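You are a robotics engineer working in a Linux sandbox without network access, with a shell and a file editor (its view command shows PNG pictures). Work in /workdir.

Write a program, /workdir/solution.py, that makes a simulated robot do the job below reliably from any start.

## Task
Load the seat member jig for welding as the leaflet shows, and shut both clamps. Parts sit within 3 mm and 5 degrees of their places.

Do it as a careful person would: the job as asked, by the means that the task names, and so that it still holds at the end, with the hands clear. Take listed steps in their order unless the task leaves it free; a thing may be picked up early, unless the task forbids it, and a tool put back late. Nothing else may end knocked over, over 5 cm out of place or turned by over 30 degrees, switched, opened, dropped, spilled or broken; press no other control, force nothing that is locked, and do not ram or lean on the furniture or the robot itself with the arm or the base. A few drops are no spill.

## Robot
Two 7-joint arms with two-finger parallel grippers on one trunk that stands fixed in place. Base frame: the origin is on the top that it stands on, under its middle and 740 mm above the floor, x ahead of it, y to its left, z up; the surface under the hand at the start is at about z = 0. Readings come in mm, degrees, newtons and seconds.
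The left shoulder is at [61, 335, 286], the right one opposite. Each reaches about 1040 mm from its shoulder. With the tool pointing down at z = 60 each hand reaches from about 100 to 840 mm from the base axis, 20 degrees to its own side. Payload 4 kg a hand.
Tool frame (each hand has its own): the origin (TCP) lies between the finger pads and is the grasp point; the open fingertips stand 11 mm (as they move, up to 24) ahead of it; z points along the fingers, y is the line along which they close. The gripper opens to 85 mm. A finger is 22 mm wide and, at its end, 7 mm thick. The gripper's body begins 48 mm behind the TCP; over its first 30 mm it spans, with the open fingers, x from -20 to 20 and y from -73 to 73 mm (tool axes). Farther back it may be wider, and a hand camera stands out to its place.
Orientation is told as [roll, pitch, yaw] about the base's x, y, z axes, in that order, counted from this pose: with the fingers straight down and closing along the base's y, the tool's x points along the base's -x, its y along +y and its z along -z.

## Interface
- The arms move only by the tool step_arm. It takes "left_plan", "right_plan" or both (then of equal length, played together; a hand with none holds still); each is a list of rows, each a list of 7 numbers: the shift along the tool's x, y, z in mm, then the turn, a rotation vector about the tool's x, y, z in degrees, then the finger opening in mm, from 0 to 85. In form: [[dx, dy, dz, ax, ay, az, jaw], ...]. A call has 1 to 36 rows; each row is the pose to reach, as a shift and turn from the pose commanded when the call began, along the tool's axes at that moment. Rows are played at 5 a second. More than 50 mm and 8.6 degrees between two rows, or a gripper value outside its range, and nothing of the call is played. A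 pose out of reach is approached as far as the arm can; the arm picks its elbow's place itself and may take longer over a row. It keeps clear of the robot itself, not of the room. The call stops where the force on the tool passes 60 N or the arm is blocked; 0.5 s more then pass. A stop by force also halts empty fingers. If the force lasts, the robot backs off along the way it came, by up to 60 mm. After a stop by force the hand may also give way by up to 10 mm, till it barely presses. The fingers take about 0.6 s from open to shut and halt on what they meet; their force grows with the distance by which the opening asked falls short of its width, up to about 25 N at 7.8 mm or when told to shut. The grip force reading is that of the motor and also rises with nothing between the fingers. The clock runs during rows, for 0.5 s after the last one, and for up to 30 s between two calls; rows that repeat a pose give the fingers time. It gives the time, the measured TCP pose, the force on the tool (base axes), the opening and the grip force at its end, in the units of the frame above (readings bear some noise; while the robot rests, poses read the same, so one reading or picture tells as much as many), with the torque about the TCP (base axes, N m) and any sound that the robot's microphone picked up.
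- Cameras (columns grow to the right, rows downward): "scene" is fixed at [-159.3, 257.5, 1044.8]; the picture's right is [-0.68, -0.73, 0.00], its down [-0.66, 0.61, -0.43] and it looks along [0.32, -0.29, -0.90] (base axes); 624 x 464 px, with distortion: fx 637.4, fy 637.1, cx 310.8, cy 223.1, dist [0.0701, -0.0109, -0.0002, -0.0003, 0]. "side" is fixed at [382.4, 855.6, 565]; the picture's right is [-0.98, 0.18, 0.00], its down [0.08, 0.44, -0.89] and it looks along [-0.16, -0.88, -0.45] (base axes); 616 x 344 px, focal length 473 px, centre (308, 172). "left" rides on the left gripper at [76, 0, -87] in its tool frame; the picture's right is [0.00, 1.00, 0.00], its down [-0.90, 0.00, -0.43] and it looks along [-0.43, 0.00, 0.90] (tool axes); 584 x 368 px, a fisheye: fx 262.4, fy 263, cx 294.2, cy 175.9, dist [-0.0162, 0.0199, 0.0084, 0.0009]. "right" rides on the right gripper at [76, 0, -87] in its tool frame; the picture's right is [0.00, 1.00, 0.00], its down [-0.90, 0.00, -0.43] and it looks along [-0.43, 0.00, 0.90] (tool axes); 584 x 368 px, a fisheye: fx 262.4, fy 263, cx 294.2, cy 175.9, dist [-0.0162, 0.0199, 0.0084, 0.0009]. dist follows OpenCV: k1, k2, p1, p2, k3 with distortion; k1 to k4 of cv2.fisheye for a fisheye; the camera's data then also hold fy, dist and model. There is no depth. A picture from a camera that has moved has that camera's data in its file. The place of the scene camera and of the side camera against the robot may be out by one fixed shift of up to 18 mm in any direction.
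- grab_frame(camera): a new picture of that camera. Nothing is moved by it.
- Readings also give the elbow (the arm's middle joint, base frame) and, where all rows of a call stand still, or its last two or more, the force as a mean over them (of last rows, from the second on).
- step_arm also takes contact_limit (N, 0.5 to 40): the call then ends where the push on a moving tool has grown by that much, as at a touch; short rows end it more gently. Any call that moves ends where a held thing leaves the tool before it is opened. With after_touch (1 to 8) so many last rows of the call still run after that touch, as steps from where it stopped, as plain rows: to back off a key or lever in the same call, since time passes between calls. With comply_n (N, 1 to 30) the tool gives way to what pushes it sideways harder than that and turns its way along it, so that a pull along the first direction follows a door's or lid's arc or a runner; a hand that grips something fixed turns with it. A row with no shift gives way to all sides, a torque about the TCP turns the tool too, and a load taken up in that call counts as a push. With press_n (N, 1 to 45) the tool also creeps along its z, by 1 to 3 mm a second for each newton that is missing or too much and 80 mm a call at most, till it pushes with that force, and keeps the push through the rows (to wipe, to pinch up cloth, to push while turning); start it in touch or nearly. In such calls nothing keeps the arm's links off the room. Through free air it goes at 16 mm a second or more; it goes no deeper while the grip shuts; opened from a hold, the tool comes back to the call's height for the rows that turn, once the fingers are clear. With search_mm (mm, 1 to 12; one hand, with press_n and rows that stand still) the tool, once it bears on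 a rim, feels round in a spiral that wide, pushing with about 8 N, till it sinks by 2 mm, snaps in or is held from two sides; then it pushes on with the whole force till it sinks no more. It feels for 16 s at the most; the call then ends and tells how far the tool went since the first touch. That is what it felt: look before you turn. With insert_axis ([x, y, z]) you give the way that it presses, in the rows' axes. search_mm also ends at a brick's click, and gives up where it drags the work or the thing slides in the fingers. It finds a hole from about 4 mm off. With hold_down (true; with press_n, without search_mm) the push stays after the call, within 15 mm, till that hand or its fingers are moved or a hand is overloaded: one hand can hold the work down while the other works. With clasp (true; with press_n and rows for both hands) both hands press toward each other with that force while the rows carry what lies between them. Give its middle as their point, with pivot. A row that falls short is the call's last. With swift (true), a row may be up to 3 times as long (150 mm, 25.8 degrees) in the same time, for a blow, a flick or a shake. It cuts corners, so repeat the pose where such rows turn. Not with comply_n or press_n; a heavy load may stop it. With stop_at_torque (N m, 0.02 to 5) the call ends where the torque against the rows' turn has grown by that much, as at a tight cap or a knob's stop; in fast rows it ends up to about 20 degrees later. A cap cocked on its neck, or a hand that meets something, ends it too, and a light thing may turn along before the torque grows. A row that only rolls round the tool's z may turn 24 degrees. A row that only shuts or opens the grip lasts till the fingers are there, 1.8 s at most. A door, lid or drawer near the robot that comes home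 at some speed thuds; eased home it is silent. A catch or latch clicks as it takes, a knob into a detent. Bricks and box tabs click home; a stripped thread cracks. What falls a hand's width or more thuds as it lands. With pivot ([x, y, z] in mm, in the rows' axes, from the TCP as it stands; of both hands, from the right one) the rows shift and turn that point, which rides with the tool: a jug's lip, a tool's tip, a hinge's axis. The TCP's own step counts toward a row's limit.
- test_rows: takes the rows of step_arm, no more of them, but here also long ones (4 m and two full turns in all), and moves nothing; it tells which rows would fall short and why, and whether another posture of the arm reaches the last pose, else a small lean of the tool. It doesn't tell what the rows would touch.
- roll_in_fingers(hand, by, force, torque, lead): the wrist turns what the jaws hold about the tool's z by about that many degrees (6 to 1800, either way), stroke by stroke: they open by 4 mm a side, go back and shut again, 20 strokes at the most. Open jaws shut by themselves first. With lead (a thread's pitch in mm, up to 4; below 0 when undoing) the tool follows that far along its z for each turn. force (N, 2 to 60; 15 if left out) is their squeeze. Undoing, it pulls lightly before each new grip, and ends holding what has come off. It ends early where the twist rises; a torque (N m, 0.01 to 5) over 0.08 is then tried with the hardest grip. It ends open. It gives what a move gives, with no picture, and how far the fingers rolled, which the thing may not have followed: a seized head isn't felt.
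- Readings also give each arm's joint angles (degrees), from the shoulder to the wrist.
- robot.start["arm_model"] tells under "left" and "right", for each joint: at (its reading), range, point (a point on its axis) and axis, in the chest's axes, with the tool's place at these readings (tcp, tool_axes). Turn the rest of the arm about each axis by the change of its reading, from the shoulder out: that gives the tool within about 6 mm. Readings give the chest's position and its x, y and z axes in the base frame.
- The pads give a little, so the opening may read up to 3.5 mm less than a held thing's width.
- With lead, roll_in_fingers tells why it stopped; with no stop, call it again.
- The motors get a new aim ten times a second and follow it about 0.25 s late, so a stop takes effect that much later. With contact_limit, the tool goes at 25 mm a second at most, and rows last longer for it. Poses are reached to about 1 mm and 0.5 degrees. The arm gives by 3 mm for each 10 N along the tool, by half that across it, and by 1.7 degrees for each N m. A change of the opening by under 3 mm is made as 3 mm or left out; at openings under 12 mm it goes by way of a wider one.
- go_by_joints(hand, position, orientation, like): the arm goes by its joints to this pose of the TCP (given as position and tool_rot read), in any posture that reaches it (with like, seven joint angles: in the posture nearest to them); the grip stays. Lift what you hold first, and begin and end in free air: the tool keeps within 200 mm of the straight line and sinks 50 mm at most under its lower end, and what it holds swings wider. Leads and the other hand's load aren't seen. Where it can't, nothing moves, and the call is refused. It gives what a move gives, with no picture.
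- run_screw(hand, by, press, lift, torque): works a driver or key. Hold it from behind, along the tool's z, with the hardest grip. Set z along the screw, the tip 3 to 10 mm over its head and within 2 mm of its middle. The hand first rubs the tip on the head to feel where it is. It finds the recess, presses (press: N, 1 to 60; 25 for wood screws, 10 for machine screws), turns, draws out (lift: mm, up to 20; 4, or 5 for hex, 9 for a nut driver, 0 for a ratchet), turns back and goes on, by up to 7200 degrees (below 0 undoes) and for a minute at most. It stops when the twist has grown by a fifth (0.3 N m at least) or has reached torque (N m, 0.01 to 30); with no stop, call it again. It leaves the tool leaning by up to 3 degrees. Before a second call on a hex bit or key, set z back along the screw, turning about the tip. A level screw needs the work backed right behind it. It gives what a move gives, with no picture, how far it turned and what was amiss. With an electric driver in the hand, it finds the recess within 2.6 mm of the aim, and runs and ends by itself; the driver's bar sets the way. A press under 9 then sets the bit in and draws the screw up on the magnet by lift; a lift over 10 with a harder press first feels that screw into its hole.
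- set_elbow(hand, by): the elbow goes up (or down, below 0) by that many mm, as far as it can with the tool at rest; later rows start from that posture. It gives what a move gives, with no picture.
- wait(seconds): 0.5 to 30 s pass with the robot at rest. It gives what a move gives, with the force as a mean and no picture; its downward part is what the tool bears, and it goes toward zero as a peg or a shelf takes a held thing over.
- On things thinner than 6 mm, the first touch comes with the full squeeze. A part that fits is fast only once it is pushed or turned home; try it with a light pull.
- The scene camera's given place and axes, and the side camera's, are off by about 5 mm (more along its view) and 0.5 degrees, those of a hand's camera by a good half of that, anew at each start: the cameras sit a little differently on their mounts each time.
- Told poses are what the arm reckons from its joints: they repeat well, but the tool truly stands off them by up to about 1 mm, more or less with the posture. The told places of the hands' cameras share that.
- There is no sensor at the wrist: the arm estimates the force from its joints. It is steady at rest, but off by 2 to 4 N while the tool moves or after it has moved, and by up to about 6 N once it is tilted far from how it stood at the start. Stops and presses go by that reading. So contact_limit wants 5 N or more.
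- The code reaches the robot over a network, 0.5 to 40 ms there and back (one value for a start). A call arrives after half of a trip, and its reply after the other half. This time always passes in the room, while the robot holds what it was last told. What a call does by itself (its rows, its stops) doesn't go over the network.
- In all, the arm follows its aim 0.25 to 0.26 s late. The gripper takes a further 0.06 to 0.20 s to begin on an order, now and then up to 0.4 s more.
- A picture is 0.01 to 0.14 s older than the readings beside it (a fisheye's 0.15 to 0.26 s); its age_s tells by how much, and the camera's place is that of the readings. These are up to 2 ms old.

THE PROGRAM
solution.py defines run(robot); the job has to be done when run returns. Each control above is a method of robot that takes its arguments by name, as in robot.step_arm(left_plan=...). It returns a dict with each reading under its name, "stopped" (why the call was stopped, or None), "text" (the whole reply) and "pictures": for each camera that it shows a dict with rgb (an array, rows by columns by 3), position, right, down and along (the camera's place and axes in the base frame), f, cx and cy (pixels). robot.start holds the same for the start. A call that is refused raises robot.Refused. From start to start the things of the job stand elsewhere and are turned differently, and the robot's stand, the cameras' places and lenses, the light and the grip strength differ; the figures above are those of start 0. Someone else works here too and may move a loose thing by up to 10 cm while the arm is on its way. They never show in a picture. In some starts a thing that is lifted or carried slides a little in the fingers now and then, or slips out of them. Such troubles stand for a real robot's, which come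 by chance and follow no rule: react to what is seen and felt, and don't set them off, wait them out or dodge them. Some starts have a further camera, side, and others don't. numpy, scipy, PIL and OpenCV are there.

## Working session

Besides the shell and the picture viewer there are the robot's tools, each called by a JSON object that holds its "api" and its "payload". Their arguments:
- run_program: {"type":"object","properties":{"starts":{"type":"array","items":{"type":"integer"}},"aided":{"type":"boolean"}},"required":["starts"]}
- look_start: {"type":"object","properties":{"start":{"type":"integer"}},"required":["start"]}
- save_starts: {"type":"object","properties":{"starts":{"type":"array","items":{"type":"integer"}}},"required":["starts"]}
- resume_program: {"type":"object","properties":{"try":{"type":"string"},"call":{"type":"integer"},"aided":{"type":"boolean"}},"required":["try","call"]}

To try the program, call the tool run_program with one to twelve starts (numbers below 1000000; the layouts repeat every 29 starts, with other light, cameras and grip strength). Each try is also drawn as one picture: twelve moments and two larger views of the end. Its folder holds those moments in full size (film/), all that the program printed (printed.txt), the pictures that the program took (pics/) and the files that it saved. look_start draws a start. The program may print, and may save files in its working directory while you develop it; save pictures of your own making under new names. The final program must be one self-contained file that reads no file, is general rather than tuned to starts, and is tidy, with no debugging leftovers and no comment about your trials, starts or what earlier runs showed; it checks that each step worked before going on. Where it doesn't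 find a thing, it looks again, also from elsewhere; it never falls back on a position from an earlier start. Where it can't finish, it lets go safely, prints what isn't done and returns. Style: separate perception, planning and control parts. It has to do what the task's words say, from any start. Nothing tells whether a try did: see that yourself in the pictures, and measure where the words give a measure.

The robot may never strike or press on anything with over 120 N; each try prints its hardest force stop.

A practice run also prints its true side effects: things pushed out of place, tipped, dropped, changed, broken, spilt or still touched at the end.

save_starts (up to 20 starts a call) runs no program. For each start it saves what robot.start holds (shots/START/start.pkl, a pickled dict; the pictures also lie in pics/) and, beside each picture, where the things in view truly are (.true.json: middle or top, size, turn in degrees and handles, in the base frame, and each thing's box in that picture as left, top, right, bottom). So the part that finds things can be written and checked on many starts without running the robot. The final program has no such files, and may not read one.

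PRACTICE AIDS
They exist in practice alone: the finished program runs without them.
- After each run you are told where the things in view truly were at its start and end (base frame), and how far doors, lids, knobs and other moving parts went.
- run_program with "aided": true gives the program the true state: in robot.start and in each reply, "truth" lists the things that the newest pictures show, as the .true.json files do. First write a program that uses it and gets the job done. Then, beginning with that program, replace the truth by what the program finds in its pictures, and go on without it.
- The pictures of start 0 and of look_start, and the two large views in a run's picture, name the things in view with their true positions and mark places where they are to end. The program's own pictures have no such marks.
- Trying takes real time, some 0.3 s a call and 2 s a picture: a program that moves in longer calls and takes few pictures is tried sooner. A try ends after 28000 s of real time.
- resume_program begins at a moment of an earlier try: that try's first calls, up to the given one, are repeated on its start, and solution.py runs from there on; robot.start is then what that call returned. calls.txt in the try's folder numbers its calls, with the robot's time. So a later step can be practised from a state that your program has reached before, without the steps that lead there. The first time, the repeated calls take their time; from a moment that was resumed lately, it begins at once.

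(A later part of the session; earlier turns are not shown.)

```bash
cd /workdir && cat dev/c1_routes.py dev/c2_grasps.py dev/c3_clamps.py
```

```text
# =============================================================================
# Planning: reach, clearance, routes, viewpoints and grasps
# =============================================================================
# A stance is a tool's position and orientation as six numbers. Its yaw isn't wrapped,
# so it also tells how far the wrist is wound. A path is an array of stances.

def tools_along(path):
    tools = np.tile(np.eye(4), (len(path), 1, 1))
    tools[:, :3, :3] = Rotation.from_euler("xyz", path[:, 3:], degrees=True).as_matrix()
    tools[:, :3, 3] = path[:, :3]
    return tools @ FINGERS_DOWN


def subdivide(path, mm, degrees):
    """The same path in steps of at most this length and angle."""
    pieces = [path[:1]]
    for a, b in zip(path, path[1:]):
        count = max(np.linalg.norm(b[:3] - a[:3]) / mm, np.linalg.norm(b[3:] - a[3:]) / degrees)
        pieces.append(np.linspace(a, b, int(np.ceil(count)) + 1)[1:])
    return np.vstack(pieces)


LINK_RADIUS = 52.0
HAND_BALLS = np.array([(0, -42, -50, 32), (0, 42, -50, 32), (82, 0, -100, 28), (50, 0, -160, 55), (0, 0, -250, 48)])


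class Reach:
    """An arm's proportions, and what it reaches with its elbow up."""

    def __init__(self, start, hand):
        model = start["arm_model"][hand]
        points = np.array(start["chest position"]) + np.array(model["point"]) @ np.array(start["chest axes"])
        self.shoulder = np.r_[points[0, :2], points[1, 2]]
        self.upper_arm = np.linalg.norm(points[3] - points[1])
        self.forearm = np.linalg.norm(points[5] - points[3])
        self.hand_length = np.linalg.norm(np.subtract(model["tcp"], model["point"][5]))
        self.roll_sense = np.sign(np.array(model["axis"][6]) @ np.array(model["tool_axes"][2]))
        self.outward = np.sign(self.shoulder[1])

    def stance(self, tool, wrist_angle=0.0):
        """The tool's stance with the wrist's last joint as near as can be to wrist_angle."""
        wrist = tool[:3, 3] - self.hand_length * tool[:3, 2]
        natural = heading(wrist - self.shoulder) + 180 - self.roll_sense * wrist_angle
        roll, pitch, yaw = tool_rpy(tool)
        return np.r_[tool[:3, 3], roll, pitch, natural + wrap(yaw - natural)]

    def posture(self, tools):
        """For each tool pose: the elbow, the wrist, how far it is wound, and the degrees to spare."""
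        along = tools[:, :3, 2]
        wrist = tools[:, :3, 3] - self.hand_length * along
        span = np.linalg.norm(wrist - self.shoulder, axis=1)
        toward = unit(wrist - self.shoulder)
        sideways = unit(np.cross(UP, toward))
        foot = (span ** 2 + self.upper_arm ** 2 - self.forearm ** 2) / (2 * span)
        rise = np.sqrt(np.maximum(self.upper_arm ** 2 - foot ** 2, 0))
        elbow = self.shoulder + foot[:, None] * toward + rise[:, None] * np.cross(toward, sideways)
        lower = unit(wrist - elbow)
        angle = lambda a, b: np.degrees(np.arccos(np.clip(np.sum(a * b, 1), -1, 1)))
        bend, flex = angle(unit(elbow - self.shoulder), lower), angle(lower, along)
        hinge = unit(np.cross(lower, along))
        hinge *= np.where(np.sum(hinge * sideways, 1) < 0, -1, 1)[:, None]
        ahead = -tools[:, :3, 0]
        wound = np.degrees(np.arctan2(np.sum(ahead * hinge, 1), -np.sum(ahead * np.cross(along, hinge), 1)))
        spare = np.min([143 - bend, bend - 15, 112 - flex, flex - 8, 163 - abs(wound),
                        self._own_clearance(tools, elbow) / 2], 0)
        return elbow, wrist, wound, np.where(span < self.upper_arm + self.forearm, spare, -90)

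    def _own_clearance(self, tools, elbow):
        """How clear the hand stays of its own upper arm and of the column under its shoulder."""
        balls = np.einsum("nij,kj->kni", tools[:, :3], np.insert(HAND_BALLS[:, :3], 3, 1, 1)) - self.shoulder
        gaps = []
        for link in (elbow - self.shoulder, -self.shoulder[2] * UP):
            share = np.clip(np.sum(balls * link, -1) / np.sum(link * link, -1), 0, 1)
            gaps.append(np.linalg.norm(balls - share[..., None] * link, axis=2) - HAND_BALLS[:, 3:])
        return np.min(gaps, (0, 1)) - LINK_RADIUS

    def spare(self, *tools):
        return self.posture(np.array(tools))[3].min()

    def can_follow(self, path):
        """Whether the whole path is in reach, apart from a beginning that leads into it."""
        _, _, wound, spare = self.posture(tools_along(subdivide(path, 20, 6)))
        first = np.argmax(spare > 0)
        return bool(first < 6 and np.all(spare[first:] > 0) and np.all(abs(np.diff(wound[first:])) < 250))

    def lookout(self, azimuth, radius=450):
        """A pose high above the table, at this angle from straight ahead."""
        return tool_pose(np.r_[self.shoulder[:2], 380] + radius * direction(azimuth), (0, 0, azimuth + 180))

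    def parked(self):
        """Where the hand waits, off to its own side, while the other one works."""
        return self.lookout(70 * self.outward, 330)


@lru_cache(maxsize=None)
def gripper_points(opening):
    """Points on the gripper, and the clearance that each should keep."""
    points, margins = [], []
    for solid, margin in gripper_solids(opening):
        spacing = 4.0 if margin <= 1 else 2.2 * margin
        lower, upper = np.split(solid.corners, 2)
        middle = Solid(np.vstack([lower + (upper - lower) * k for k in (0.33, 0.67)]))
        points.append(np.vstack([solid.edge_points(spacing), middle.edge_points(2 * spacing)]))
        margins.append(np.full(len(points[-1]), margin))
    points, unique = np.unique(np.vstack(points).round(1), axis=0, return_index=True)
    return points, np.concatenate(margins)[unique]


@dataclass(frozen=True, eq=False)
class Load:
    """A held part: its kind, the faces by which it is held, and its pose in the tool's frame."""
    kind: Kind
    grip: Grip
    held: np.ndarray

    @property
    def margin(self):
        """The room that it needs on its way, in case it tips in the fingers."""
        return 9 + 0.1 * self.kind.shape.radius


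class Space:
    """The room and the things known by their shapes, for telling how clear a hand stays."""

    def __init__(self, room, things):
        self.room, self.things = room, things

    def adding(self, shape, frame):
        return Space(self.room, self.things + [(shape, frame)])

    def distance(self, points, within=25.0):
        result = self.room.distance(points) - 3
        for shape, frame in self.things:
            result = np.minimum(result, shape.distance(transform(inverse(frame), points), within))
        return result

    def hand_clearance(self, tools, opening):
        points, margins = gripper_points(round(opening))
        placed = np.vstack([transform(tool, points) for tool in tools])
        margins = np.tile(margins, len(tools))
        over_table = (placed[:, 2] - margins).min()
        return float((self.distance(placed) - margins).min() if over_table > 0 else over_table - 2)

    def forearm_clearance(self, reach, tools):
        elbow, wrist, _, _ = reach.posture(np.array(tools))
        return float(self.distance(np.linspace(wrist, elbow, 12).reshape(-1, 3), 80.0).min() - LINK_RADIUS)

    def load_clearance(self, tools, load):
        points = transform(load.held, load.kind.shape.points[::3])
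        placed = np.vstack([transform(tool, points) for tool in tools])
        return float(min(self.distance(placed).min(), placed[:, 2].min()))

    def in_sight(self, eye, point):
        """Whether nothing stands between an eye and a point."""
        ray = np.linspace(point + 25 * unit(eye - point), eye, 50)
        return self.distance(ray).min() > 0


def waypoints(reach, start, goal):
    """The stances that a route may pass: its ends, above its ends, and round the arm's shoulder."""
    levels = (100, 150, 210, 330)
    stances = [np.r_[end[:2], z, end[3:]] for end in (start, goal) for z in levels if z > end[2] + 10]
    for radius, azimuth, z in itertools.product((320, 450, 580), range(-100, 101, 25), levels):
        place = np.r_[reach.shoulder[:2], z] + radius * direction(azimuth)
        stances += [np.r_[place, turn] for turn in (start[3:], goal[3:], (0, 0, azimuth + 180))]
    stances = np.array(stances)
    return np.vstack([start, goal, stances[reach.posture(tools_along(stances))[3] > 6]])


def routes(reach, space, start, goal, opening, load=None):
    """Clear ways from one stance to another, the shortest first; a load is carried low."""
    def clearance(path):
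        tools = tools_along(subdivide(path, 15, 6))
        carried = np.inf if load is None else space.load_clearance(tools, load) - load.margin
        return min(space.hand_clearance(tools, opening) - 4, space.forearm_clearance(reach, tools), carried)

    stances = waypoints(reach, start, goal)
    at_ends = [min(0.0, clearance(end[None]) - 0.5) for end in (start, goal)]
    steps = stances[:, None] - stances
    lengths = np.linalg.norm(steps[..., :3], axis=2) + 1.5 * np.linalg.norm(steps[..., 3:], axis=2)
    costs = 60 + lengths * (1 if load is None else 1 + (stances[:, None, 2] + stances[:, 2]) / 300)

    @lru_cache(maxsize=None)
    def is_clear(*legs):
        path = stances[list(legs)]
        return reach.can_follow(path) and clearance(path) >= min([0.0] + [at_ends[k] for k in legs if k < 2])

    for _ in range(250):
        totals, before = csgraph.dijkstra(costs, indices=0, return_predecessors=True)
        if np.isinf(totals[1]):
            return
        way = [1]
        while way[0]:
            way.insert(0, before[way[0]])
        blocked = [k for k in way[1:-1] if not is_clear(k)]
        costs[blocked, :] = costs[:, blocked] = np.inf
        if not blocked:
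            legs = list(zip(way, way[1:]))
            barred = next((leg for leg in legs if not is_clear(*leg)), None)
            if barred is None:
                yield stances[way]
            costs[barred or max(legs, key=lambda leg: lengths[leg])] = np.inf


def viewpoints(reach, space, point, distance, now, facing=None, avoid=()):
    """Tool poses from which the hand's camera sees a point from about this far, the handiest first.

    facing asks for a yaw or its opposite; avoid lists eyes that have had their look.
    """
    options = []
    for yaw, tilt, stretch in itertools.product(range(0, 360, 15), (0, -15, 15, -30, 30), (1.0, 1.25, 1.6)):
        tool = tool_pose((0, 0, 0), (0, tilt, yaw))
        tool[:3, 3] = point - tool[:3, :3] @ (45 - 0.15 * stretch * distance, 0, stretch * distance - 87)
        eye = transform(tool, HAND_EYE)
        cost = abs(tilt) / 10 + 6 * (stretch - 1) + abs(reach.stance(tool)[5] - now[5]) / 120
        if facing is not None:
            cost += abs(wrap(2 * (yaw - facing))) / 20
        cost += sum(8 * np.exp(-(np.linalg.norm(eye - other) / 110) ** 2) for other in avoid)
        options.append((cost, tool, eye))
    spare = reach.posture(np.array([tool for _, tool, _ in options]))[3]
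    for cost, tool, eye in sorted(itertools.compress(options, spare > 4), key=lambda option: option[0]):
        if space.hand_clearance([tool], JAW_OPEN) > 8 and (space.in_sight(eye, point) or tool[2, 3] > Room.CEILING):
            yield tool


def calibration_ring(reach, jig, now):
    """Three tool poses over the jig that face different ways, the nearest end first."""
    rings = []
    for along, across in itertools.product(range(-240, 241, 30), (0, -60, -120)):
        point = transform(jig, (along, across, 200))
        yaws = heading(point - reach.shoulder) + np.array([70, 180, 290])
        tools = [tool_pose(point + 20 * direction(yaw), (0, 0, yaw)) for yaw in yaws]
        rings.append((np.hypot(along, across) + 30 * max(0, 8 - reach.spare(*tools)), tools))
    tools = min(rings, key=lambda ring: ring[0])[1]
    return min(tools, tools[::-1], key=lambda order: abs(reach.stance(order[0])[5] - now[5]))


MAX_TILT = 58.0
HOVER = 55.0
TIGHTEST = -0.9
SQUARE, ASKEW = (0,), tuple(range(-36, 46, 9))


def holds(kind, frame, goal):
    """Ways to hold a part on its way from one pose to another, as (cost, load)."""
    ups = np.array([frame[2, :3], goal[2, :3]])
    for grip in kind.grips:
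        axis, low, high = np.eye(3)[grip.axis], np.array(grip.low, float), np.array(grip.high, float)
        if abs(ups @ axis).max() > 0.35:
            continue
        centre, size = (low + high) / 2, (high - low) * (1 - axis)
        face = np.array(list(itertools.product(*(np.arange(0.5 - side / 2, side / 2) if side else [0.0]
                                                 for side in size))))
        tip, shifts = fingertip_reach(grip.width), np.arange(-18.0, 18.1, 1.5)
        for turn, lift in itertools.product(range(0, 360, 6), (2.0, 4.5, 8.0, 15.0)):
            z = Rotation.from_rotvec(turn * axis, degrees=True).apply(-UP)
            x = np.cross(axis, z)
            tilts = np.degrees(np.arccos(np.clip(-ups @ z, -1, 1)))
            if tilts.max() > MAX_TILT:
                continue
            depths = np.min([(abs(up) @ size / 2 - lift + up @ x * shifts - abs(up @ x) * PAD_HALF_WIDTH) / -(up @ z)
                             for up in ups], 0)
            covered = (abs(face @ x - shifts[:, None]) < PAD_HALF_WIDTH) & (face @ z < depths[:, None])
            area = covered.sum(1) + 1e-3
            off_centre = np.linalg.norm(np.cross(covered @ face / area[:, None], ups[1]), axis=1)
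            costs = 250 / area + off_centre / 2
            best = costs.argmin()
            if area[best] < 35:
                continue
            for sense in (1, -1):
                tool = np.eye(4)
                tool[:3] = np.column_stack([sense * x, sense * axis, z,
                                            centre + shifts[best] * x + (depths[best] - tip) * z])
                yield costs[best] + grip.penalty + tilts.mean() / 9 + lift / 8, Load(kind, grip, inverse(tool))


def between(first, second, count=6):
    """Tool poses on a straight line, all turned like the first."""
    return [shifted(first, share * (second - first)[:3, 3]) for share in np.linspace(0, 1, count)]


@dataclass
class Transfer:
    """How a part gets from where it lies to a goal, which it enters from entry mm above."""
    load: Load
    gap: float
    hover: np.ndarray
    pick: np.ndarray
    goal: np.ndarray
    entry: float

    @property
    def lifted(self):
        return shifted(self.hover, 5 * UP)

    @property
    def place(self):
        return self.goal @ inverse(self.load.held)

    @property
    def above(self):
        return shifted(self.place, (self.entry + self.load.margin + 2) * UP)

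    def resembles(self, other):
        return sum(sum(separation(a, b)) for a, b in ((self.pick, other.pick), (self.place, other.place))) < 25


def release_opening(grip):
    return max(grip.width + 7, 13.0)


def placing_clearance(space, load, goal, entry):
    """How clear the hand stays as it lowers a part to its goal, lets go and rises again."""
    place = goal @ inverse(load.held)
    tools = between(place, shifted(place, (entry + load.margin) * UP), 4)
    return min(space.hand_clearance(tools, load.grip.width),
               space.adding(load.kind.shape, goal).hand_clearance(tools, release_opening(load.grip)))


def strain(spare):
    """The cost of a posture that has so many degrees to spare."""
    return np.where(spare > 1, np.maximum(0, 14 - spare) / 3, np.inf)


def placings(reach, space, load, goals, entry):
    """The goals that a held part can be put at, as (cost, how far the wrist is wound there, goal)."""
    for goal in goals:
        place = goal @ inverse(load.held)
        _, _, wound, spare = reach.posture(np.array([place, shifted(place, (entry + load.margin + 2) * UP)]))
        if spare.min() > 1 and space.forearm_clearance(reach, [place]) > 0:
            clearance = placing_clearance(space, load, goal, entry)
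            if clearance >= 0:
                yield strain(spare.min()) + max(0, 1.5 - clearance), wound[0], goal


def picking_ways(space, load, frame, pick, width):
    """Clear ways to come down on a part and lift it, as (cost, gap between the fingers, hover pose)."""
    with_part = space.adding(load.kind.shape, frame)
    gaps = [min(width + slack, JAW_OPEN) for slack in (22, 12)]
    if max(with_part.hand_clearance([pick], gap) for gap in gaps) < TIGHTEST:
        return
    for way in [UP] if -pick[2, 2] > 0.999 else [-pick[:3, 2], UP]:
        hover = shifted(pick, HOVER * way)
        lifting = between(pick, shifted(hover, 5 * UP))
        if space.load_clearance(lifting[1:], load) > min(1, space.load_clearance([pick], load) - 0.5):
            shut = space.hand_clearance(lifting, width)
            for extra, gap in zip((0, 2), gaps):
                clearance = min(shut, with_part.hand_clearance(between(pick, hover), gap))
                if clearance >= TIGHTEST:
                    yield extra + max(0, 4 - clearance) + 6 * max(0, -clearance), gap, hover


def transfers(reach, space, part, goals, entry, wound_now, skews=SQUARE):
    """An arm's ways to take a part to one of the goals, as (cost, transfer), best first.

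    skews lists by how much the fingers may stand askew to the part's faces.
    """
    middle, order, queue, places = pose(part.middle), itertools.count(), [], {}
    turned = np.array([middle @ pose(rpy=(0, 0, skew)) @ inverse(middle) @ part.frame for skew in skews])
    for cost, load in holds(part.kind, part.frame, goals[0]):
        picks = turned @ inverse(load.held)
        _, _, wounds, spares = reach.posture(picks)
        for skew, pick, wound, extra in zip(skews, picks, wounds, strain(spares)):
            extra += min(abs(skew), 15) / 5 + abs(wound - wound_now) / 300
            heapq.heappush(queue, (cost + extra, next(order), (load, skew, pick, wound)))
    while queue and np.isfinite(queue[0][0]):
        cost, _, option = heapq.heappop(queue)
        if isinstance(option, Transfer):
            yield cost, option
            continue
        load, skew, pick, wound = option
        ways = picking_ways(space, load, part.frame, pick, load.grip.width * abs(direction(skew)).sum())
        way = min((way for way in ways if reach.spare(way[2]) > 1), key=lambda way: way[0], default=None)
        if way is None or space.forearm_clearance(reach, [pick]) < 0:
            continue
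        eye = transform(pick, HAND_EYE)
        cost += 1.5 * (not space.in_sight(eye, part.middle)) + 4 * max(0, 0.6 - unit(eye - part.middle)[2])
        if load not in places:
            places[load] = list(placings(reach, space, load, goals, entry))
        for extra, place_wound, goal in places[load]:
            total = cost + way[0] + extra + abs(place_wound - wound) / 150
            heapq.heappush(queue, (total, next(order), Transfer(load, way[1], way[2], pick, goal, entry)))


def free_spots(space, reaches, jig, kind, near):
    """Places before the jig with room to set a part down and take it anew, the handiest first."""
    spots = transform(jig, level_grid((-360, -260), (34, 9), 20.0, 4.0).reshape(-1, 3))
    room = np.min([space.distance(spots + z * UP, 200.0) for z in (0, 60)], 0) - kind.shape.radius
    tools = lambda reach: np.array([tool_pose(spot + 25 * UP, (0, 0, heading(reach.shoulder - spot))) for spot in spots])
    spare = np.max([reach.posture(tools(reach))[3] for reach in reaches], 0)
    costs = np.linalg.norm(spots - near, axis=1) / 50 + np.maximum(60 - room, 0) / 6 + np.maximum(20 - spare, 0) / 3
    chosen = []
    for k in np.argsort(costs):
        roomy = room[k] > -0.4 * kind.shape.radius and spots[k, 0] > 60
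        if roomy and all(np.linalg.norm(spots[k] - other) > 70 for other in chosen):
            chosen.append(spots[k])
    return chosen


def parking_goals(kind, lie, spot):
    return [kind.resting(lie, *spot[:2], yaw) for yaw in range(0, 360, 30)]


def better_lies(kind, frame):
    """The ways of resting that bring a part nearer to upright, or keep it so; the best first."""
    lean = lambda lie: -pose(rpy=lie)[2, 2]
    return [lie for lie in sorted(kind.lies, key=lean) if lie == UPRIGHT or lean(lie) < -frame[2, 2] - 0.3]


HANDLE_GRIP, HANDLE_GAP = 72.0, 42.0


@dataclass
class Stroke:
    """How a hand swings a clamp's handle: it grips along the pivot's axis, and leans less or more on the way."""
    mount: np.ndarray
    start: float
    leans: tuple
    turn: int

    def tool(self, angle):
        lean = np.interp(angle, (0, self.start), self.leans[::-1])
        tool = self.mount @ pose(rpy=(0, lean, 0)) @ pose(rpy=(0, 0, self.turn)) @ FINGERS_DOWN
        tool[:3, 3] = transform(self.mount @ pose(rpy=(0, angle, 0)), HANDLE_GRIP * UP) - 11 * tool[:3, 2]
        return tool

    def backed_off(self, angle):
        tool = self.tool(angle)
        return shifted(tool, -HOVER * tool[:3, 2])

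    def path(self, reach, first, last):
        angles = np.linspace(first, last, int(abs(first - last) / 4) + 2)
        path = np.array([reach.stance(self.tool(angle)) for angle in angles])
        path[:, 5] = np.unwrap(path[:, 5], period=360)
        return path


def strokes(reach, space, mount, start):
    """An arm's ways to swing a handle from this angle till it is shut, as (cost, stroke), best first."""
    options, angles = [], np.linspace(start, 0, 7)
    for first, last, turn in itertools.product(range(-40, 41, 10), range(-40, 41, 10), (0, 180)):
        stroke = Stroke(mount, start, (first, last), turn)
        tools = [stroke.backed_off(start)] + [stroke.tool(angle) for angle in angles] + [stroke.backed_off(0)]
        _, _, wound, spare = reach.posture(np.array(tools))
        if spare.min() > 1 and abs(np.diff(wound)).max() < 90:
            cost = (abs(first - 30) + abs(last) + max(0, last - first)) / 10 + max(0, 14 - spare.min()) / 3
            options.append((cost + abs(wound).max() / 150, stroke, tools))
    for cost, stroke, tools in sorted(options, key=lambda option: option[0]):
        levers = [mount @ pose(rpy=(0, angle, 0)) for angle in (start, *angles, 0)]
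        if space.forearm_clearance(reach, tools) > 0 and all(
                space.adding(LEVER, lever).hand_clearance([tool], HANDLE_GAP) > 0 for tool, lever in zip(tools, levers)):
            yield cost, stroke
```

```bash
cd /workdir && cat dev/d_control.py
```

```text
# =============================================================================
# Control: moving the arms and working the grippers
# =============================================================================

FELL_SHORT = "the arm fell short"


class Setback(Exception):
    """A step didn't work out; the job may try it again."""


class Body:
    """The robot: its latest readings, its cameras and its two arms."""

    def __init__(self, robot):
        self.robot, self.readings = robot, robot.start
        self.mounts = {}
        self.arms = {hand: Arm(self, hand) for hand in HANDS}

    def call(self, control, **arguments):
        """Use a control that moves or waits; returns why it was stopped, if it was."""
        try:
            self.readings = getattr(self.robot, control)(**arguments)
        except self.robot.Refused as refusal:
            raise Setback(f"{control} was refused: {refusal}") from refusal
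        return self.readings["stopped"]

    def heard(self, sound):
        return any(sound in said for said in self.readings["text"].split("heard:")[1:])

    def view(self, camera, picture=None):
        if picture is None:
            picture = self.robot.grab_frame(camera=camera)["pictures"][camera]
        if camera in HANDS:
            return View(camera, picture, self.mounts, self.arms[camera].tool, self.arms[camera].width)
        return View(camera, picture, self.mounts)


class Arm:
    """One arm with its gripper. aim is the pose that it was last told to take, and load what it holds."""

    MAX_ROWS = 36

    def __init__(self, body, hand):
        self.body, self.hand = body, hand
        self.reach = Reach(body.readings, hand)
        self.aim = self.tool
        self.opening = float(np.clip(self.width, 0, JAW_OPEN))
        self.load = None

    def _read(self, name):
        return np.array(self.body.readings[f"{self.hand}_{name}"], float)

    @property
    def tool(self):
        return tool_pose(self._read("position"), self._read("tool_rot"))

    @property
    def stance(self):
        return self.reach.stance(self.aim, self._read("joint angles")[6])

    @property
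    def wound(self):
        return float(self.reach.posture(self.aim[None])[2][0])

    @property
    def width(self):
        return float(self._read("gripper_width"))

    @property
    def force(self):
        return self._read("ft_force")

    @property
    def is_holding(self):
        return self.load is not None and self.spans(self.load.grip)

    def spans(self, grip):
        """Whether the shut fingers stand as far apart as they should on these faces."""
        return max(grip.width - 4, 1.0) < self.width < grip.width + 4

    def _rows(self, tools):
        """Rows that lead through these poses, with turns that run on past half a circle."""
        rows, last = [], np.zeros(3)
        for tool in tools:
            row = twist_of(inverse(self.aim) @ tool)
            other_way = row[3:] - 360 * unit(row[3:])
            last = min((row[3:], other_way), key=lambda turn: np.linalg.norm(turn - last))
            rows.append([round(float(value), 3) for value in (*row[:3], *last, self.opening)])
        return {f"{self.hand}_plan": rows}

    def _play(self, tools, **options):
        stopped = self.body.call("step_arm", **self._rows(tools), **options)
        distance, angle = separation(tools[-1], self.tool)
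        if stopped or distance > 5 or angle > 2.5:
            self.aim = self.tool
            return stopped or FELL_SHORT
        lag = twist_of(inverse(tools[-1]) @ self.tool)
        self.aim = tools[-1] @ twist(lag * (0.0 if options else 0.25))
        return None

    def would_reach(self, path):
        """Ask the robot whether it can follow this path."""
        path = next(fine for fine in (subdivide(path, 40 * k, 12 * k)[1:] for k in (1, 1.5, 2, 3, 4, 8))
                    if len(fine) <= self.MAX_ROWS or len(path) > self.MAX_ROWS)
        if not len(path):
            return True
        path = path[np.unique(np.linspace(0, len(path) - 1, self.MAX_ROWS).round().astype(int))]
        try:
            return "every row is in reach" in self.body.robot.test_rows(**self._rows(tools_along(path)))["text"]
        except self.body.robot.Refused:
            return False

    def follow(self, path, pace=40.0, **options):
        """Go along a path at up to pace mm a row, easing in and out; returns why it stopped, if it did."""
        fine = subdivide(path, pace / 8, min(7.0, 1.5 + pace / 6) / 8)
        marks = [0]
        while marks[-1] < len(fine) - 1:
            left = len(fine) - 1 - marks[-1]
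            marks.append(marks[-1] + min(8, 2 + marks[-1], 2 + left // 3, left))
        tools = list(tools_along(fine[marks[1:] or marks]))
        while tools:
            count = next((k for k, tool in enumerate(tools) if separation(self.aim, tool)[1] > 160), len(tools))
            count = min(count, self.MAX_ROWS)
            stopped = self._play(tools[:count], **options)
            if stopped:
                return stopped
            tools = tools[count:]
        return None

    def line_to(self, tool, pace=40.0, **options):
        start = self.stance
        goal = np.r_[tool[:3, 3], start[3:] + wrap(tool_rpy(tool) - start[3:])]
        return self.follow(np.array([start, goal]), pace, **options)

    def travel(self, route):
        for leg in zip(route, route[1:]):
            stopped = self.follow(np.array(leg), 40.0 if self.load is None else 25.0)
            if stopped:
                raise Setback(f"the {self.hand} hand was stopped on its way: {stopped}")

    def rub(self, about):
        """Press lightly on what the load has met, and shift and turn it a little in this frame."""
        pressing = shifted(self.aim, -1.5 * UP)
        steps = ((0, 0), (1.8, 0), (-1.8, 0), (-1.4, 1.1), (1.4, 1.1), (1.4, -1.1), (-1.4, -1.1), (0, 0))
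        self._play([about @ pose((0, across, 0), (0, 0, turn)) @ inverse(about) @ pressing
                    for first, second in zip(steps, steps[1:]) for across, turn in np.linspace(first, second, 3)])

    def set_jaws(self, opening):
        self.opening = float(np.clip(opening, 0, JAW_OPEN))
        self._play([self.aim] * 2)

    def settle(self):
        self.body.call("wait", seconds=0.5)

    def raise_elbow(self):
        """Bring the elbow back up where it has drifted to one side."""
        highest = self.reach.posture(self.tool[None])[0][0]
        elbow = self._read("elbow")
        if np.linalg.norm(highest - elbow) > 70:
            self.body.call("set_elbow", hand=self.hand, by=float(highest[2] - elbow[2] + 5))
            self.aim = self.tool
```

```bash
cd /workdir && cat dev/e_job.py; cat dev/z_debug.py dev/lg.py
```

```text
# =============================================================================
# The job
# =============================================================================

# Places in the jig's frame that are looked at, to see the table all round it.
SURVEY = ((-270, 20), (-270, -180), (0, -200), (220, -180), (220, 10), (-30, -20))
SAFE_HEIGHT = 340.0
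TOUCH = 12.0
LEVER_SHUT = 4.0


class Job:
    def __init__(self, robot):
        self.body = Body(robot)
        self.start_pictures = robot.start["pictures"]
        self.scene = Scene()
        self.arm = self.body.arms[HANDS[0]]
        self.parked, self.calibrated = set(), set()
        self.stopped_transfers = []
        self.trouble_spot = None

    # ----- getting about

    def go(self, tool):
        """Take a clear route to a pose; tells whether there was one."""
        arm = self.arm
        opening = arm.opening if arm.load is None else arm.load.grip.width
        ways = routes(arm.reach, self.scene.space(), arm.stance, arm.reach.stance(tool), opening, arm.load)
        for route in itertools.islice(ways, 3):
            if arm.would_reach(route):
                arm.travel(route)
                return True
        return False

    def use(self, hand):
        """Get the other arm out of the way, and work with this one from now on."""
        for other in set(HANDS) - self.parked - {hand}:
            self.arm = self.body.arms[other]
            if self.go(self.arm.reach.parked()):
                self.parked.add(other)
        self.parked.discard(hand)
        self.arm = self.body.arms[hand]
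        return self.arm

    def nearest_hand(self, point):
        return min(HANDS, key=lambda hand: np.linalg.norm((self.body.arms[hand].reach.shoulder - point)[:2]))

    # ----- looking

    def look(self):
        self.arm.settle()
        return self.body.view(self.arm.hand)

    def look_at(self, point, distance, facing=None, avoid=()):
        """Bring the hand's camera to where it sees a point; None if it can't get there."""
        tools = viewpoints(self.arm.reach, self.scene.space(), point, distance, self.arm.stance, facing, avoid)
        for tool in itertools.islice(tools, 12):
            if self.go(tool):
                self.arm.raise_elbow()
                return self.look()
        return None

    def look_round(self, point, distance, count, views=(), facing=None):
        """These views, and so many more of a point from other sides."""
        views = list(views)
        wanted = len(views) + count
        for hand in sorted(HANDS, key=lambda hand: hand != self.arm.hand):
            while len(views) < wanted:
                self.use(hand)
                self.calibrate()
                view = self.look_at(point, distance, facing, [view.eye for view in views])
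                if view is None:
                    break
                views.append(view)
        return views

    def calibrate(self):
        """Show the jig to the hand's camera from three sides, to learn how the camera sits."""
        arm = self.arm
        if arm.hand in self.calibrated:
            return []
        self.calibrated.add(arm.hand)
        tools = calibration_ring(arm.reach, self.scene.jig, arm.stance)
        views = [self.look() for tool in tools if self.go(tool)]
        self.scene.refine_jig(views, (8, 5, 4, 3, 2, 2))
        return views

    def find_jig(self):
        """Find the jig in the first pictures, or else from other places above the table."""
        views = [self.body.view(camera, self.start_pictures[camera]) for camera in ("scene", *HANDS)]
        for arm in self.body.arms.values():
            if arm.aim[2, 3] < SAFE_HEIGHT:
                arm.line_to(shifted(arm.aim, (SAFE_HEIGHT - arm.aim[2, 3]) * UP))
        lookouts = itertools.product(HANDS, (0, -35, 35))
        while not self.scene.find_jig(views):
            hand, azimuth = next(lookouts, (None, None))
            if hand is None:
                raise Setback("the jig wasn't found")
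            if self.go(self.use(hand).reach.lookout(azimuth)):
                views += [self.look(), self.body.view("scene")]
        return views

    def survey(self, views=(), any_lie=False):
        """Look at the table all round the jig, for the parts and the free room."""
        views = list(views)
        points = [transform(self.scene.jig, (*place, 0)) for place in SURVEY]
        for hand in HANDS:
            mine = [point for point in points if self.nearest_hand(point) == hand]
            if mine:
                self.use(hand)
                found = list(filter(None, (self.look_at(point, 410, heading(self.scene.jig[:3, 1])) for point in mine)))
                if hand not in self.calibrated:
                    self.scene.refine_jig(found)
                for view in found:
                    self.scene.room.carve(view)
                views += found + self.calibrate()
        for view in views:
            self.scene.room.carve(view)
        self.scene.find_lacking(views, transform(self.scene.jig, (-40, -80, 0)), 500, any_lie)

    def search(self, kind):
        """Look for a part that is lacking: round the last trouble, then everywhere."""
        scene = self.scene
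        if self.trouble_spot is not None:
            views, spot = [], self.trouble_spot * (1, 1, 0)
            for distance in (300, 230):
                views = self.look_round(spot, distance, 2, views)
                for seat in scene.open_seats(kind):
                    scene.note_seat(seat, views)
                scene.find_lacking(views, spot, 220, any_lie=True)
                if scene.lacking(kind) <= 0:
                    return
        self.survey(any_lie=True)

    # ----- moving parts

    def approach(self, part, goals, entry, skews):
        """Bring a hand over a part, ready to take it to one of the goals; returns its transfer, or None."""
        space, plans = self.scene.space(part), []
        for arm in self.body.arms.values():
            options = transfers(arm.reach, space, part, goals, entry, arm.wound, skews)
            first = next(options, None)
            if first:
                extra = 2 * (arm.hand in self.parked) + 4 * (arm.hand not in self.calibrated)
                plans.append((first[0] + extra, arm.hand, itertools.chain([first], options)))
        for _, hand, options in sorted(plans):
            arm = self.use(hand)
            self.calibrate()
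            tried = [transfer for other, transfer in self.stopped_transfers if other == hand]
            fresh = (transfer for _, transfer in options if not any(map(transfer.resembles, tried)))
            for transfer in itertools.islice(fresh, 10):
                tried.append(transfer)
                hover, above = arm.reach.stance(transfer.hover), arm.reach.stance(transfer.above)
                pick, lifted = (np.r_[tool[:3, 3], hover[3:]] for tool in (transfer.pick, transfer.lifted))
                coming = next(routes(arm.reach, self.scene.space(), arm.stance, hover, transfer.gap), None)
                carrying = next(routes(arm.reach, space, lifted, above, transfer.load.grip.width, transfer.load), None)
                if coming is None or carrying is None:
                    continue
                if arm.would_reach(np.vstack([coming, pick, carrying, np.r_[transfer.place[:3, 3], above[3:]]])):
                    arm.opening = transfer.gap
                    self.stopped_transfers.append((hand, transfer))
                    arm.travel(coming)
                    self.stopped_transfers.pop()
                    return transfer
        return None

    def take(self, part, transfer):
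        """From above a part: check that it is still there, grip it and lift it."""
        arm, load, known = self.arm, transfer.load, self.scene.known(part)
        frame = confirm_part(self.look(), part, known)
        self.scene.loose.remove(part)
        self.trouble_spot = part.middle
        if frame is None:
            raise Setback(f"the {part.kind.name} is no longer where it was")
        change = frame @ inverse(part.frame)
        arm.line_to(change @ transfer.hover, 10)
        gripped = not arm.line_to(change @ transfer.pick, 5, contact_limit=10)
        if gripped:
            arm.set_jaws(0)
            frame = fit_gripped(self.look(), part.kind, change @ transfer.pick @ load.held, known)
            gripped = frame is not None and arm.spans(load.grip)
        if not gripped:
            arm.set_jaws(transfer.gap)
            arm.line_to(change @ transfer.hover, 10)
            raise Setback(f"the fingers didn't get hold of the {part.kind.name}")
        arm.load = Load(load.kind, load.grip, inverse(arm.tool) @ frame)
        if arm.line_to(shifted(arm.aim, 5 * UP), 4) or arm.line_to(change @ transfer.lifted, 12):
            raise Setback(f"lifting the {part.kind.name} was stopped")

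    def check_load(self):
        """See how the part sits in the fingers now; returns its pose."""
        arm, load = self.arm, self.arm.load
        held = fit_held(self.look(), load.kind, load.held, self.scene.known())
        if not arm.is_holding:
            raise Setback(f"the {load.kind.name} has left the fingers")
        arm.load = Load(load.kind, load.grip, held)
        return arm.tool @ held

    def lower(self, goal, entry):
        """Lower the held part on to its goal, easing it past a rim that it meets; tells whether it is there."""
        arm = self.arm
        over_goal = lambda height: shifted(goal, height * UP) @ inverse(arm.load.held)
        height = lambda: (arm.tool @ arm.load.held - goal)[2, 3]
        if not arm.line_to(over_goal(entry + 5), 5, contact_limit=TOUCH):
            arm.line_to(over_goal(-1.5), 3, contact_limit=TOUCH)
        if not entry:
            return height() < 7
        if height() > 3 and not is_placed(self.check_load(), goal):
            arm.rub(goal)
            arm.line_to(shifted(arm.aim, -(height() + 1.5) * UP), 3, contact_limit=TOUCH)
        return is_placed(self.check_load(), goal)

    def deliver(self, goal, entry):
        """Carry the held part to a goal, which it enters from entry mm above, and let go."""
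        arm, kind = self.arm, self.arm.load.kind
        height = entry + arm.load.margin + 2
        if not self.go(shifted(goal, height * UP) @ inverse(arm.load.held)):
            raise Setback(f"there is no way for the {kind.name}")
        for _ in range(3):
            self.check_load()
            if placing_clearance(self.scene.space(), arm.load, goal, entry) < -3:
                raise Setback(f"the {kind.name} has shifted too far in the fingers")
            if self.lower(goal, entry):
                arm.set_jaws(release_opening(arm.load.grip))
                arm.load, self.trouble_spot = None, goal[:3, 3]
                arm.line_to(shifted(arm.aim, (entry + 30) * UP), 10)
                return
            arm.line_to(shifted(arm.aim, (height - (arm.tool @ arm.load.held - goal)[2, 3]) * UP), 8)
        raise Setback(f"the {kind.name} doesn't go down to its place")

    def set_down(self):
        """Put the held part on a free patch of the table."""
        arm, load, space = self.arm, self.arm.load, self.scene.space()
        frame = arm.tool @ load.held
        for spot in free_spots(space, [arm.reach], self.scene.jig, load.kind, frame[:3, 3])[:4]:
            for lie in load.kind.lies:
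                goals = [shifted(goal, 3 * UP) for goal in parking_goals(load.kind, lie, spot)]
                options = sorted(placings(arm.reach, space, load, goals, 0),
                                 key=lambda option: option[0] + abs(option[1] - arm.wound) / 100)
                for _, _, goal in options[:2]:
                    if self.go(shifted(goal, (load.margin + 2) * UP) @ inverse(load.held)):
                        return self.deliver(shifted(goal, -3 * UP), 0)
        raise Setback(f"there is no room to put the {load.kind.name} down")

    def move(self, part, goals, entry, skews=SQUARE):
        """Take a part to one of the goals; tells whether a hand could."""
        transfer = self.approach(part, goals, entry, skews)
        if transfer is not None:
            self.take(part, transfer)
            self.deliver(transfer.goal, entry)
        return transfer is not None

    def rearrange(self, part):
        """Move a part to where it lies better for its way to the jig; tells whether that could be done."""
        reaches = [arm.reach for arm in self.body.arms.values()]
        spots = free_spots(self.scene.space(part), reaches, self.scene.jig, part.kind, part.middle)[:3]
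        return any(self.move(part, parking_goals(part.kind, lie, spot), 0, ASKEW)
                   for lie in better_lies(part.kind, part.frame) for spot in spots)

    def recover(self):
        """After a setback: put down what is still held, and get the hand clear."""
        arm = self.arm
        if arm.is_holding:
            self.set_down()
        elif arm.load is not None:
            self.trouble_spot = transform(arm.tool @ arm.load.held, arm.load.kind.shape.middle)
            arm.load = None
            risen = shifted(arm.aim, 40 * UP)
            if self.scene.space().hand_clearance(between(arm.aim, risen), arm.opening) > 0:
                arm.line_to(risen, 15)

    # ----- the leaflet's steps

    def load(self, seat):
        """Bring a part to its seat, and see that it sits there."""
        scene = self.scene
        for _ in range(8):
            try:
                self.recover()
                if scene.lacking(seat.kind) > 0:
                    self.search(seat.kind)
                if seat in scene.seated:
                    return
                parts = [part for part in scene.loose if part.kind is seat.kind]
                if any(self.move(part, seat.kind.twins(scene.jig @ seat.place), seat.entry) for part in parts):
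                    if scene.note_seat(seat, [self.look()]):
                        return
                elif not any(map(self.rearrange, parts)):
                    break
            except Setback as setback:
                print(setback)
        raise Setback(f"{seat.name} couldn't be loaded")

    def swing(self, clamp):
        """Grip a clamp's handle and swing it till it clicks shut."""
        start, plans = self.scene.clamps[clamp], []
        for arm in self.body.arms.values():
            options = strokes(arm.reach, self.scene.space(clamp), self.scene.mount(clamp), start)
            first = next(options, None)
            if first:
                plans.append((first[0] + 2 * (arm.hand in self.parked), arm.hand, itertools.chain([first], options)))
        for _, hand, options in sorted(plans):
            arm = self.use(hand)
            self.calibrate()
            arm.opening = HANDLE_GAP
            for _, stroke in itertools.islice(options, 6):
                if self.go(stroke.backed_off(start)) and arm.would_reach(stroke.path(arm.reach, start, 0)):
                    return self.pull(clamp, stroke)
        raise Setback(f"no hand reaches the {clamp} clamp")

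    def pull(self, clamp, stroke):
        arm, angle = self.arm, stroke.start
        if not arm.line_to(stroke.tool(angle), 5, contact_limit=10):
            arm.set_jaws(0)
            for goal in (goal for goal in (35, 25, 18, 12, 6, 0, -5) if goal < stroke.start):
                stopped = arm.follow(stroke.path(arm.reach, angle, goal), 5, contact_limit=40)
                angle = goal
                if stopped not in (None, FELL_SHORT) or self.body.heard("click"):
                    break
            arm.set_jaws(HANDLE_GAP)
        self.scene.clamps[clamp] = max(angle, LEVER_SHUT)
        arm.line_to(shifted(arm.aim, -HOVER * arm.aim[:3, 2]), 10)

    def check_clamp(self, clamp):
        """Look at a clamp's lever; tells whether it is shut."""
        mount = self.scene.mount(clamp)
        views = self.look_round(mount[:3, 3] + 20 * UP, 220, 1, facing=heading(mount[:3, 1]))
        if views:
            self.scene.clamps[clamp] = lever_angle(views, mount, self.scene.known(clamp))
        return bool(views) and self.scene.clamps[clamp] < LEVER_SHUT

    def shut(self, clamp):
        for _ in range(4):
            try:
                self.swing(clamp)
                if self.check_clamp(clamp):
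                    return
            except Setback as setback:
                print(setback)
        raise Setback(f"the {clamp} clamp couldn't be shut")

    def do(self):
        self.survey(self.find_jig())
        for seat in SEATS:
            self.load(seat)
        for clamp in CLAMP_SIDES:
            self.shut(clamp)
        views = self.look_round(self.scene.jig[:3, 3] + 40 * UP, 200, 2, facing=heading(self.scene.jig[:3, 1]))
        for seat in SEATS:
            if not self.scene.note_seat(seat, views):
                print(f"the last look couldn't confirm {seat.name}")

    def let_go(self):
        """Leave nothing in the hand: a part that finds no better place is lowered where it is."""
        arm = self.arm
        try:
            self.recover()
        except Setback as setback:
            print(setback)
            if arm.is_holding:
                arm.line_to(shifted(arm.aim, -arm.aim[2, 3] * UP), 5, contact_limit=8)
                arm.set_jaws(release_opening(arm.load.grip))
                arm.line_to(shifted(arm.aim, 80 * UP), 10)

    def undone(self):
        return ([f"loading {seat.name}" for seat in SEATS if seat not in self.scene.seated]
                + [f"shutting the {clamp} clamp" for clamp, angle in self.scene.clamps.items() if angle >= LEVER_SHUT])


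def run(robot):
    job = Job(robot)
    try:
        job.do()
    except Setback as setback:
        print(setback)
        job.let_go()
    print("Not done: " + ", ".join(job.undone()) if job.undone() else "The jig is loaded and both clamps are shut.")


# ---------------- development logging (not part of the final program)
import pickle, sys, time, traceback
np.set_printoptions(precision=1, suppress=True, linewidth=200)
_TXT=[];_print=print
def print(*a,file=None):
    _TXT.append(' '.join(map(str,a)).replace('load/<genexpr>/move/','').replace('<genexpr>/','').replace('; the commanded pose is now the measured one','').replace("['contact_limit']",'CL'))
    if not _TXT[-1].startswith(' '): _print(_TXT[-1][:130])
_LOG=[];_run=run;_J={}
def _stack():
    f=sys._getframe(2);n=[]
    while f:
        if f.f_code.co_name not in('call','_play','follow','wrapped','run','<module>','<listcomp>','view','_view','look','<lambda>') and 'self' in f.f_locals and type(f.f_locals['self']).__name__ in('Job','Arm'): n.append(f.f_code.co_name)
        f=f.f_back
    return '/'.join(n[::-1])
_oview=Body.view
def _view(self,camera,picture=None):
    tr=None
    if picture is None:
        r=self.robot.grab_frame(camera=camera);picture=r['pictures'][camera];tr=r.get('truth');tr=tr['things'] if isinstance(tr,dict) else tr
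    v=_oview(self,camera,picture);v.n=len(_LOG)
    pic=dict(picture);pic['rgb']=cv2.imencode('.png',picture['rgb'])[1]
    sc=_J['job'].scene if 'job' in _J else None
    room=None
    if sc and not np.array_equal(sc.room.heights,_J.get('room')) and sc.loose: _J['room']=sc.room.heights.copy();room=_J['room'].astype(np.int16)
    _LOG.append(dict(cam=camera,room=room,load=self.arms[camera].load and self.arms[camera].load.held if camera in HANDS else None,tag=_stack(),pic=pic,tool=v.tool,width=self.arms[camera].width if camera in HANDS else None,truth=tr,mounts={k:m.copy() for k,m in self.mounts.items()},jig=sc and sc.jig,t=self.readings['t'],seated=sc and {s.name:f for s,f in sc.seated.items()},clamps=sc and dict(sc.clamps),loose=sc and [(p.kind.name,p.frame) for p in sc.loose]))
    return v
Body.view=_view
_ocall=Body.call
def _call(self,control,**a):
    s=_ocall(self,control,**a);r=self.readings
    h='left' if 'left_plan' in a else 'right' if 'right_plan' in a else a.get('hand')
    st=_stack();extra=[l for l in str(r.get('text','')).split('\n') if 'sound' in l.lower() or 'click' in l or 'thud' in l]
    if s or extra or (h and ('rub' in st or len(a)>1) and control=='step_arm' and not st.endswith('take/line_to')):
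        print(f"  t={r['t']:.0f} {st} {h} {[k for k in a if not k.endswith('plan')]}",*([np.array(r[h+'_position']),np.array(r[h+'_tool_rot']),'F',np.array(r[h+'_ft_force']),'w',r[h+'_gripper_width']] if h else []),(s or '')[:110],*[e[:150] for e in extra])
    return s
Body.call=_call
_ofif=fit_in_fingers;_SUP=[0]
def fit_in_fingers(*a):
    r=_ofif(*a);_SUP[0]=round(r[1],2);return r
_ofit=fit_held
def fit_held(view,kind,held,*a,**k):
    r=_ofit(view,kind,held,*a,**k);_LOG[view.n].update(kind=kind.name,held0=held.copy(),held1=r.copy())
    print(f'  #{view.n} held {kind.name} change',twist_of(r@inverse(held)),'support',_SUP[0],_err(view,kind,view.tool@r));return r
_ocon=confirm_part
def confirm_part(view,part,known):
    r=_ocon(view,part,known);f=fit_shape([view],part.kind.shape,part.frame,(8,5,3,2),hiders=known)
    print(f'  #{view.n} confirm {part.kind.name}',twist_of(inverse(part.frame)@f),round(edge_support([view],part.kind.shape,f,known),2));_LOG[view.n].update(kind=part.kind.name,seen=f)
    return r
_ogr=fit_gripped
def fit_gripped(view,kind,frame,known):
    r=_ogr(view,kind,frame,known);_LOG[view.n].update(kind=kind.name,seen=frame if r is None else r,expected=frame)
    print(f'  #{view.n} gripped {kind.name}',*(['NONE',_err(view,kind,frame)] if r is None else [twist_of(inverse(frame)@r),_err(view,kind,r)]),'support',_SUP[0]);return r
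_ose=seat_support
def seat_support(views,kind,goal,known):
    r=_ose(views,kind,goal,known);_LOG[views[-1].n].update(seen=goal,kind=kind.name)
    print(f'  #{views[-1].n} seated {kind.name}',np.round(r,2),'TRUE',_err(views[-1],kind,goal));return r
_olv=lever_angle
def lever_angle(views,mount,known):
    r=_olv(views,mount,known);print(f'  #{views[-1].n} lever',np.round(r,2),[(t['name'][:3],t['now']) for t in _LOG[-1]['truth'] or [] if 'now' in t]);return r
def _err(view,kind,frame):
    m=transform(frame,kind.shape.middle);T=[t for t in _LOG[view.n]['truth'] or [] if kind.name in t['name']]
    if not T: return ''
    t=min(T,key=lambda t:np.linalg.norm(m-t['centre']));return f"true-est {np.array(t['centre'])-m} tilt {t.get('tilt')}"
_ofl=Scene.find_lacking
def _fl(self,views,*a,**k):
    _ofl(self,views,*a,**k);print(f'  #{views[-1].n if views else None} loose:',[(p.kind.name[:5],p.lie,transform(inverse(self.jig),p.middle).round()[:2].tolist(),round(float(p.score),2)) for p in self.loose])
    for kind in (CHANNEL,NUT,ANGLE,BRIDGE):
        if self.lacking(kind)>0: print('   LACKING',kind.name,{(tuple(transform(inverse(self.jig),t['centre']).round().tolist()),t.get('tilt')) for v in views for t in _LOG[v.n]['truth'] or [] if kind.name in t['name']})
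Scene.find_lacking=_fl
_owr=Arm.would_reach
def _wr(self,path):
    r=_owr(self,path)
    if not r: print('  unreachable',_stack(),self.hand,path[-1].round())
    return r
Arm.would_reach=_wr
_opl=Arm._play
def _pl(self,tools,**o):
    r=_opl(self,tools,**o)
    if r==FELL_SHORT: print('  SHORT',_stack(),self.hand,tools[-1][:3,3],tool_rpy(tools[-1]),np.round(separation(tools[-1],self.tool),1),self._read('joint angles'),[l for l in self.body.readings['text'].split('\n') if not l.startswith(('left_','right_','t:','chest'))])
    return r
Arm._play=_pl
_oinit=Job.__init__
def _init(self,robot): _oinit(self,robot);_J['job']=self
Job.__init__=_init
def run(robot):
    t=time.process_time()
    try: _run(robot)
    except Exception: print(' '+traceback.format_exc());print(traceback.format_exc().strip().split('\n')[-1])
    finally: pickle.dump(_LOG,open('log.pkl','wb'));print('cpu',round(time.process_time()-t));open('debug.txt','w').write('\n'.join(_TXT)+'\n')
import sys,time;sys.path.insert(0,'/workdir/dev')
from util import *
import subprocess
subprocess.run('cd /workdir/dev; cat a_models.py b1_views.py b2_parts.py b3_room.py b4_scene.py c1_routes.py c2_grasps.py $(ls c3_*.py 2>/dev/null) d_control.py e_job.py > core.py',shell=True)
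exec(open('/workdir/dev/core.py').read())
np.set_printoptions(precision=2,suppress=True,linewidth=200)
KINDS={k.name:k for k in (CHANNEL,NUT,ANGLE,BRIDGE)}
def getlog(run):
    L=pickle.load(open(run if run.endswith('.pkl') else f'/workdir/runs/{run}/log.pkl','rb'))
    for l in L: l['pic']['rgb']=cv2.imdecode(l['pic']['rgb'],1)
    return L
def mkview(l,mounts=None): return View(l['cam'],l['pic'],l['mounts'] if mounts is None else mounts,l['tool'],l['width'] or 85)
def draw(v,things,z=2,crop=None,text=''):
    im=cv2.resize(gam(v.rgb.astype(np.uint8)[:,:,::-1],.75),None,fx=z,fy=z,interpolation=cv2.INTER_CUBIC)
    for (shape,f),c in zip(things,[(0,0,255),(255,0,255),(0,255,255),(255,255,0)]*3):
        P=transform(f,shape.points[shape.outline(transform(inverse(f),v.eye))])
        for p in v.project(P): cv2.circle(im,tuple(((p+.5)*z*8-4).astype(int)),7,c,-1,cv2.LINE_AA,3)
    if crop is not None:
        c,hw,hh=crop;u=((v.project(c)+.5)*z).astype(int);pad=2000
        im=np.pad(im,((hh,hh),(hw,hw),(0,0)))[np.clip(u[1],0,im.shape[0]):,np.clip(u[0],0,im.shape[1]):][:2*hh,:2*hw].copy()
    cv2.putText(im,text,(5,15),0,.5,(0,255,255));return im
def things_of(l):
    T=l['truth'] or [];return T['things'] if isinstance(T,dict) else T
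if __name__=='__main__':
    L=getlog(sys.argv[1]);ims=[];z=float(sys.argv[2])
    for n in map(int,sys.argv[3:]):
        l=L[n];v=mkview(l);th=[]
        if 'seen' in l: th.append((KINDS[l['kind']].shape,l['seen']))
        if 'held1' in l: th.append((KINDS[l['kind']].shape,l['tool']@l['held1']))
        ims.append(draw(v,th,z,text=f"#{n} {l['tag']}"))
    cv2.imwrite('/workdir/pics/a.png',tile(ims,max(1,int(1800/584/z))))
def rebuild(L,n,s):
    l=L[n];sc=Scene();sc.jig=l['jig'];sc.clamps=l['clamps']
    rooms=[x['room'] for x in L[:n+1] if x.get('room') is not None]
    if rooms: sc.room.heights=rooms[-1].astype(float)
    else:
        for x in L[:n]:
            if 'survey' in x['tag'] or 'find_jig' in x['tag']: sc.room.carve(mkview(x,l['mounts']))
        for shape, frame in [(JIG, sc.jig), (Shape(TRUNK_FOOT), np.eye(4))] + sc.on_jig(): sc.room.hand_over(shape, frame, 15)
        for x in L[:n+1]:
            for k,f in x['loose'] or []: sc.room.hand_over(KINDS[k].shape,f,15)
    sc.loose=[Sighting(KINDS[k],UPRIGHT,f,1) for k,f in l['loose']];sc.seated={st:l['seated'][st.name] for st in SEATS if st.name in l['seated']}
    st=start(s%29);return sc,{h:Reach(st,h) for h in HANDS}
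```

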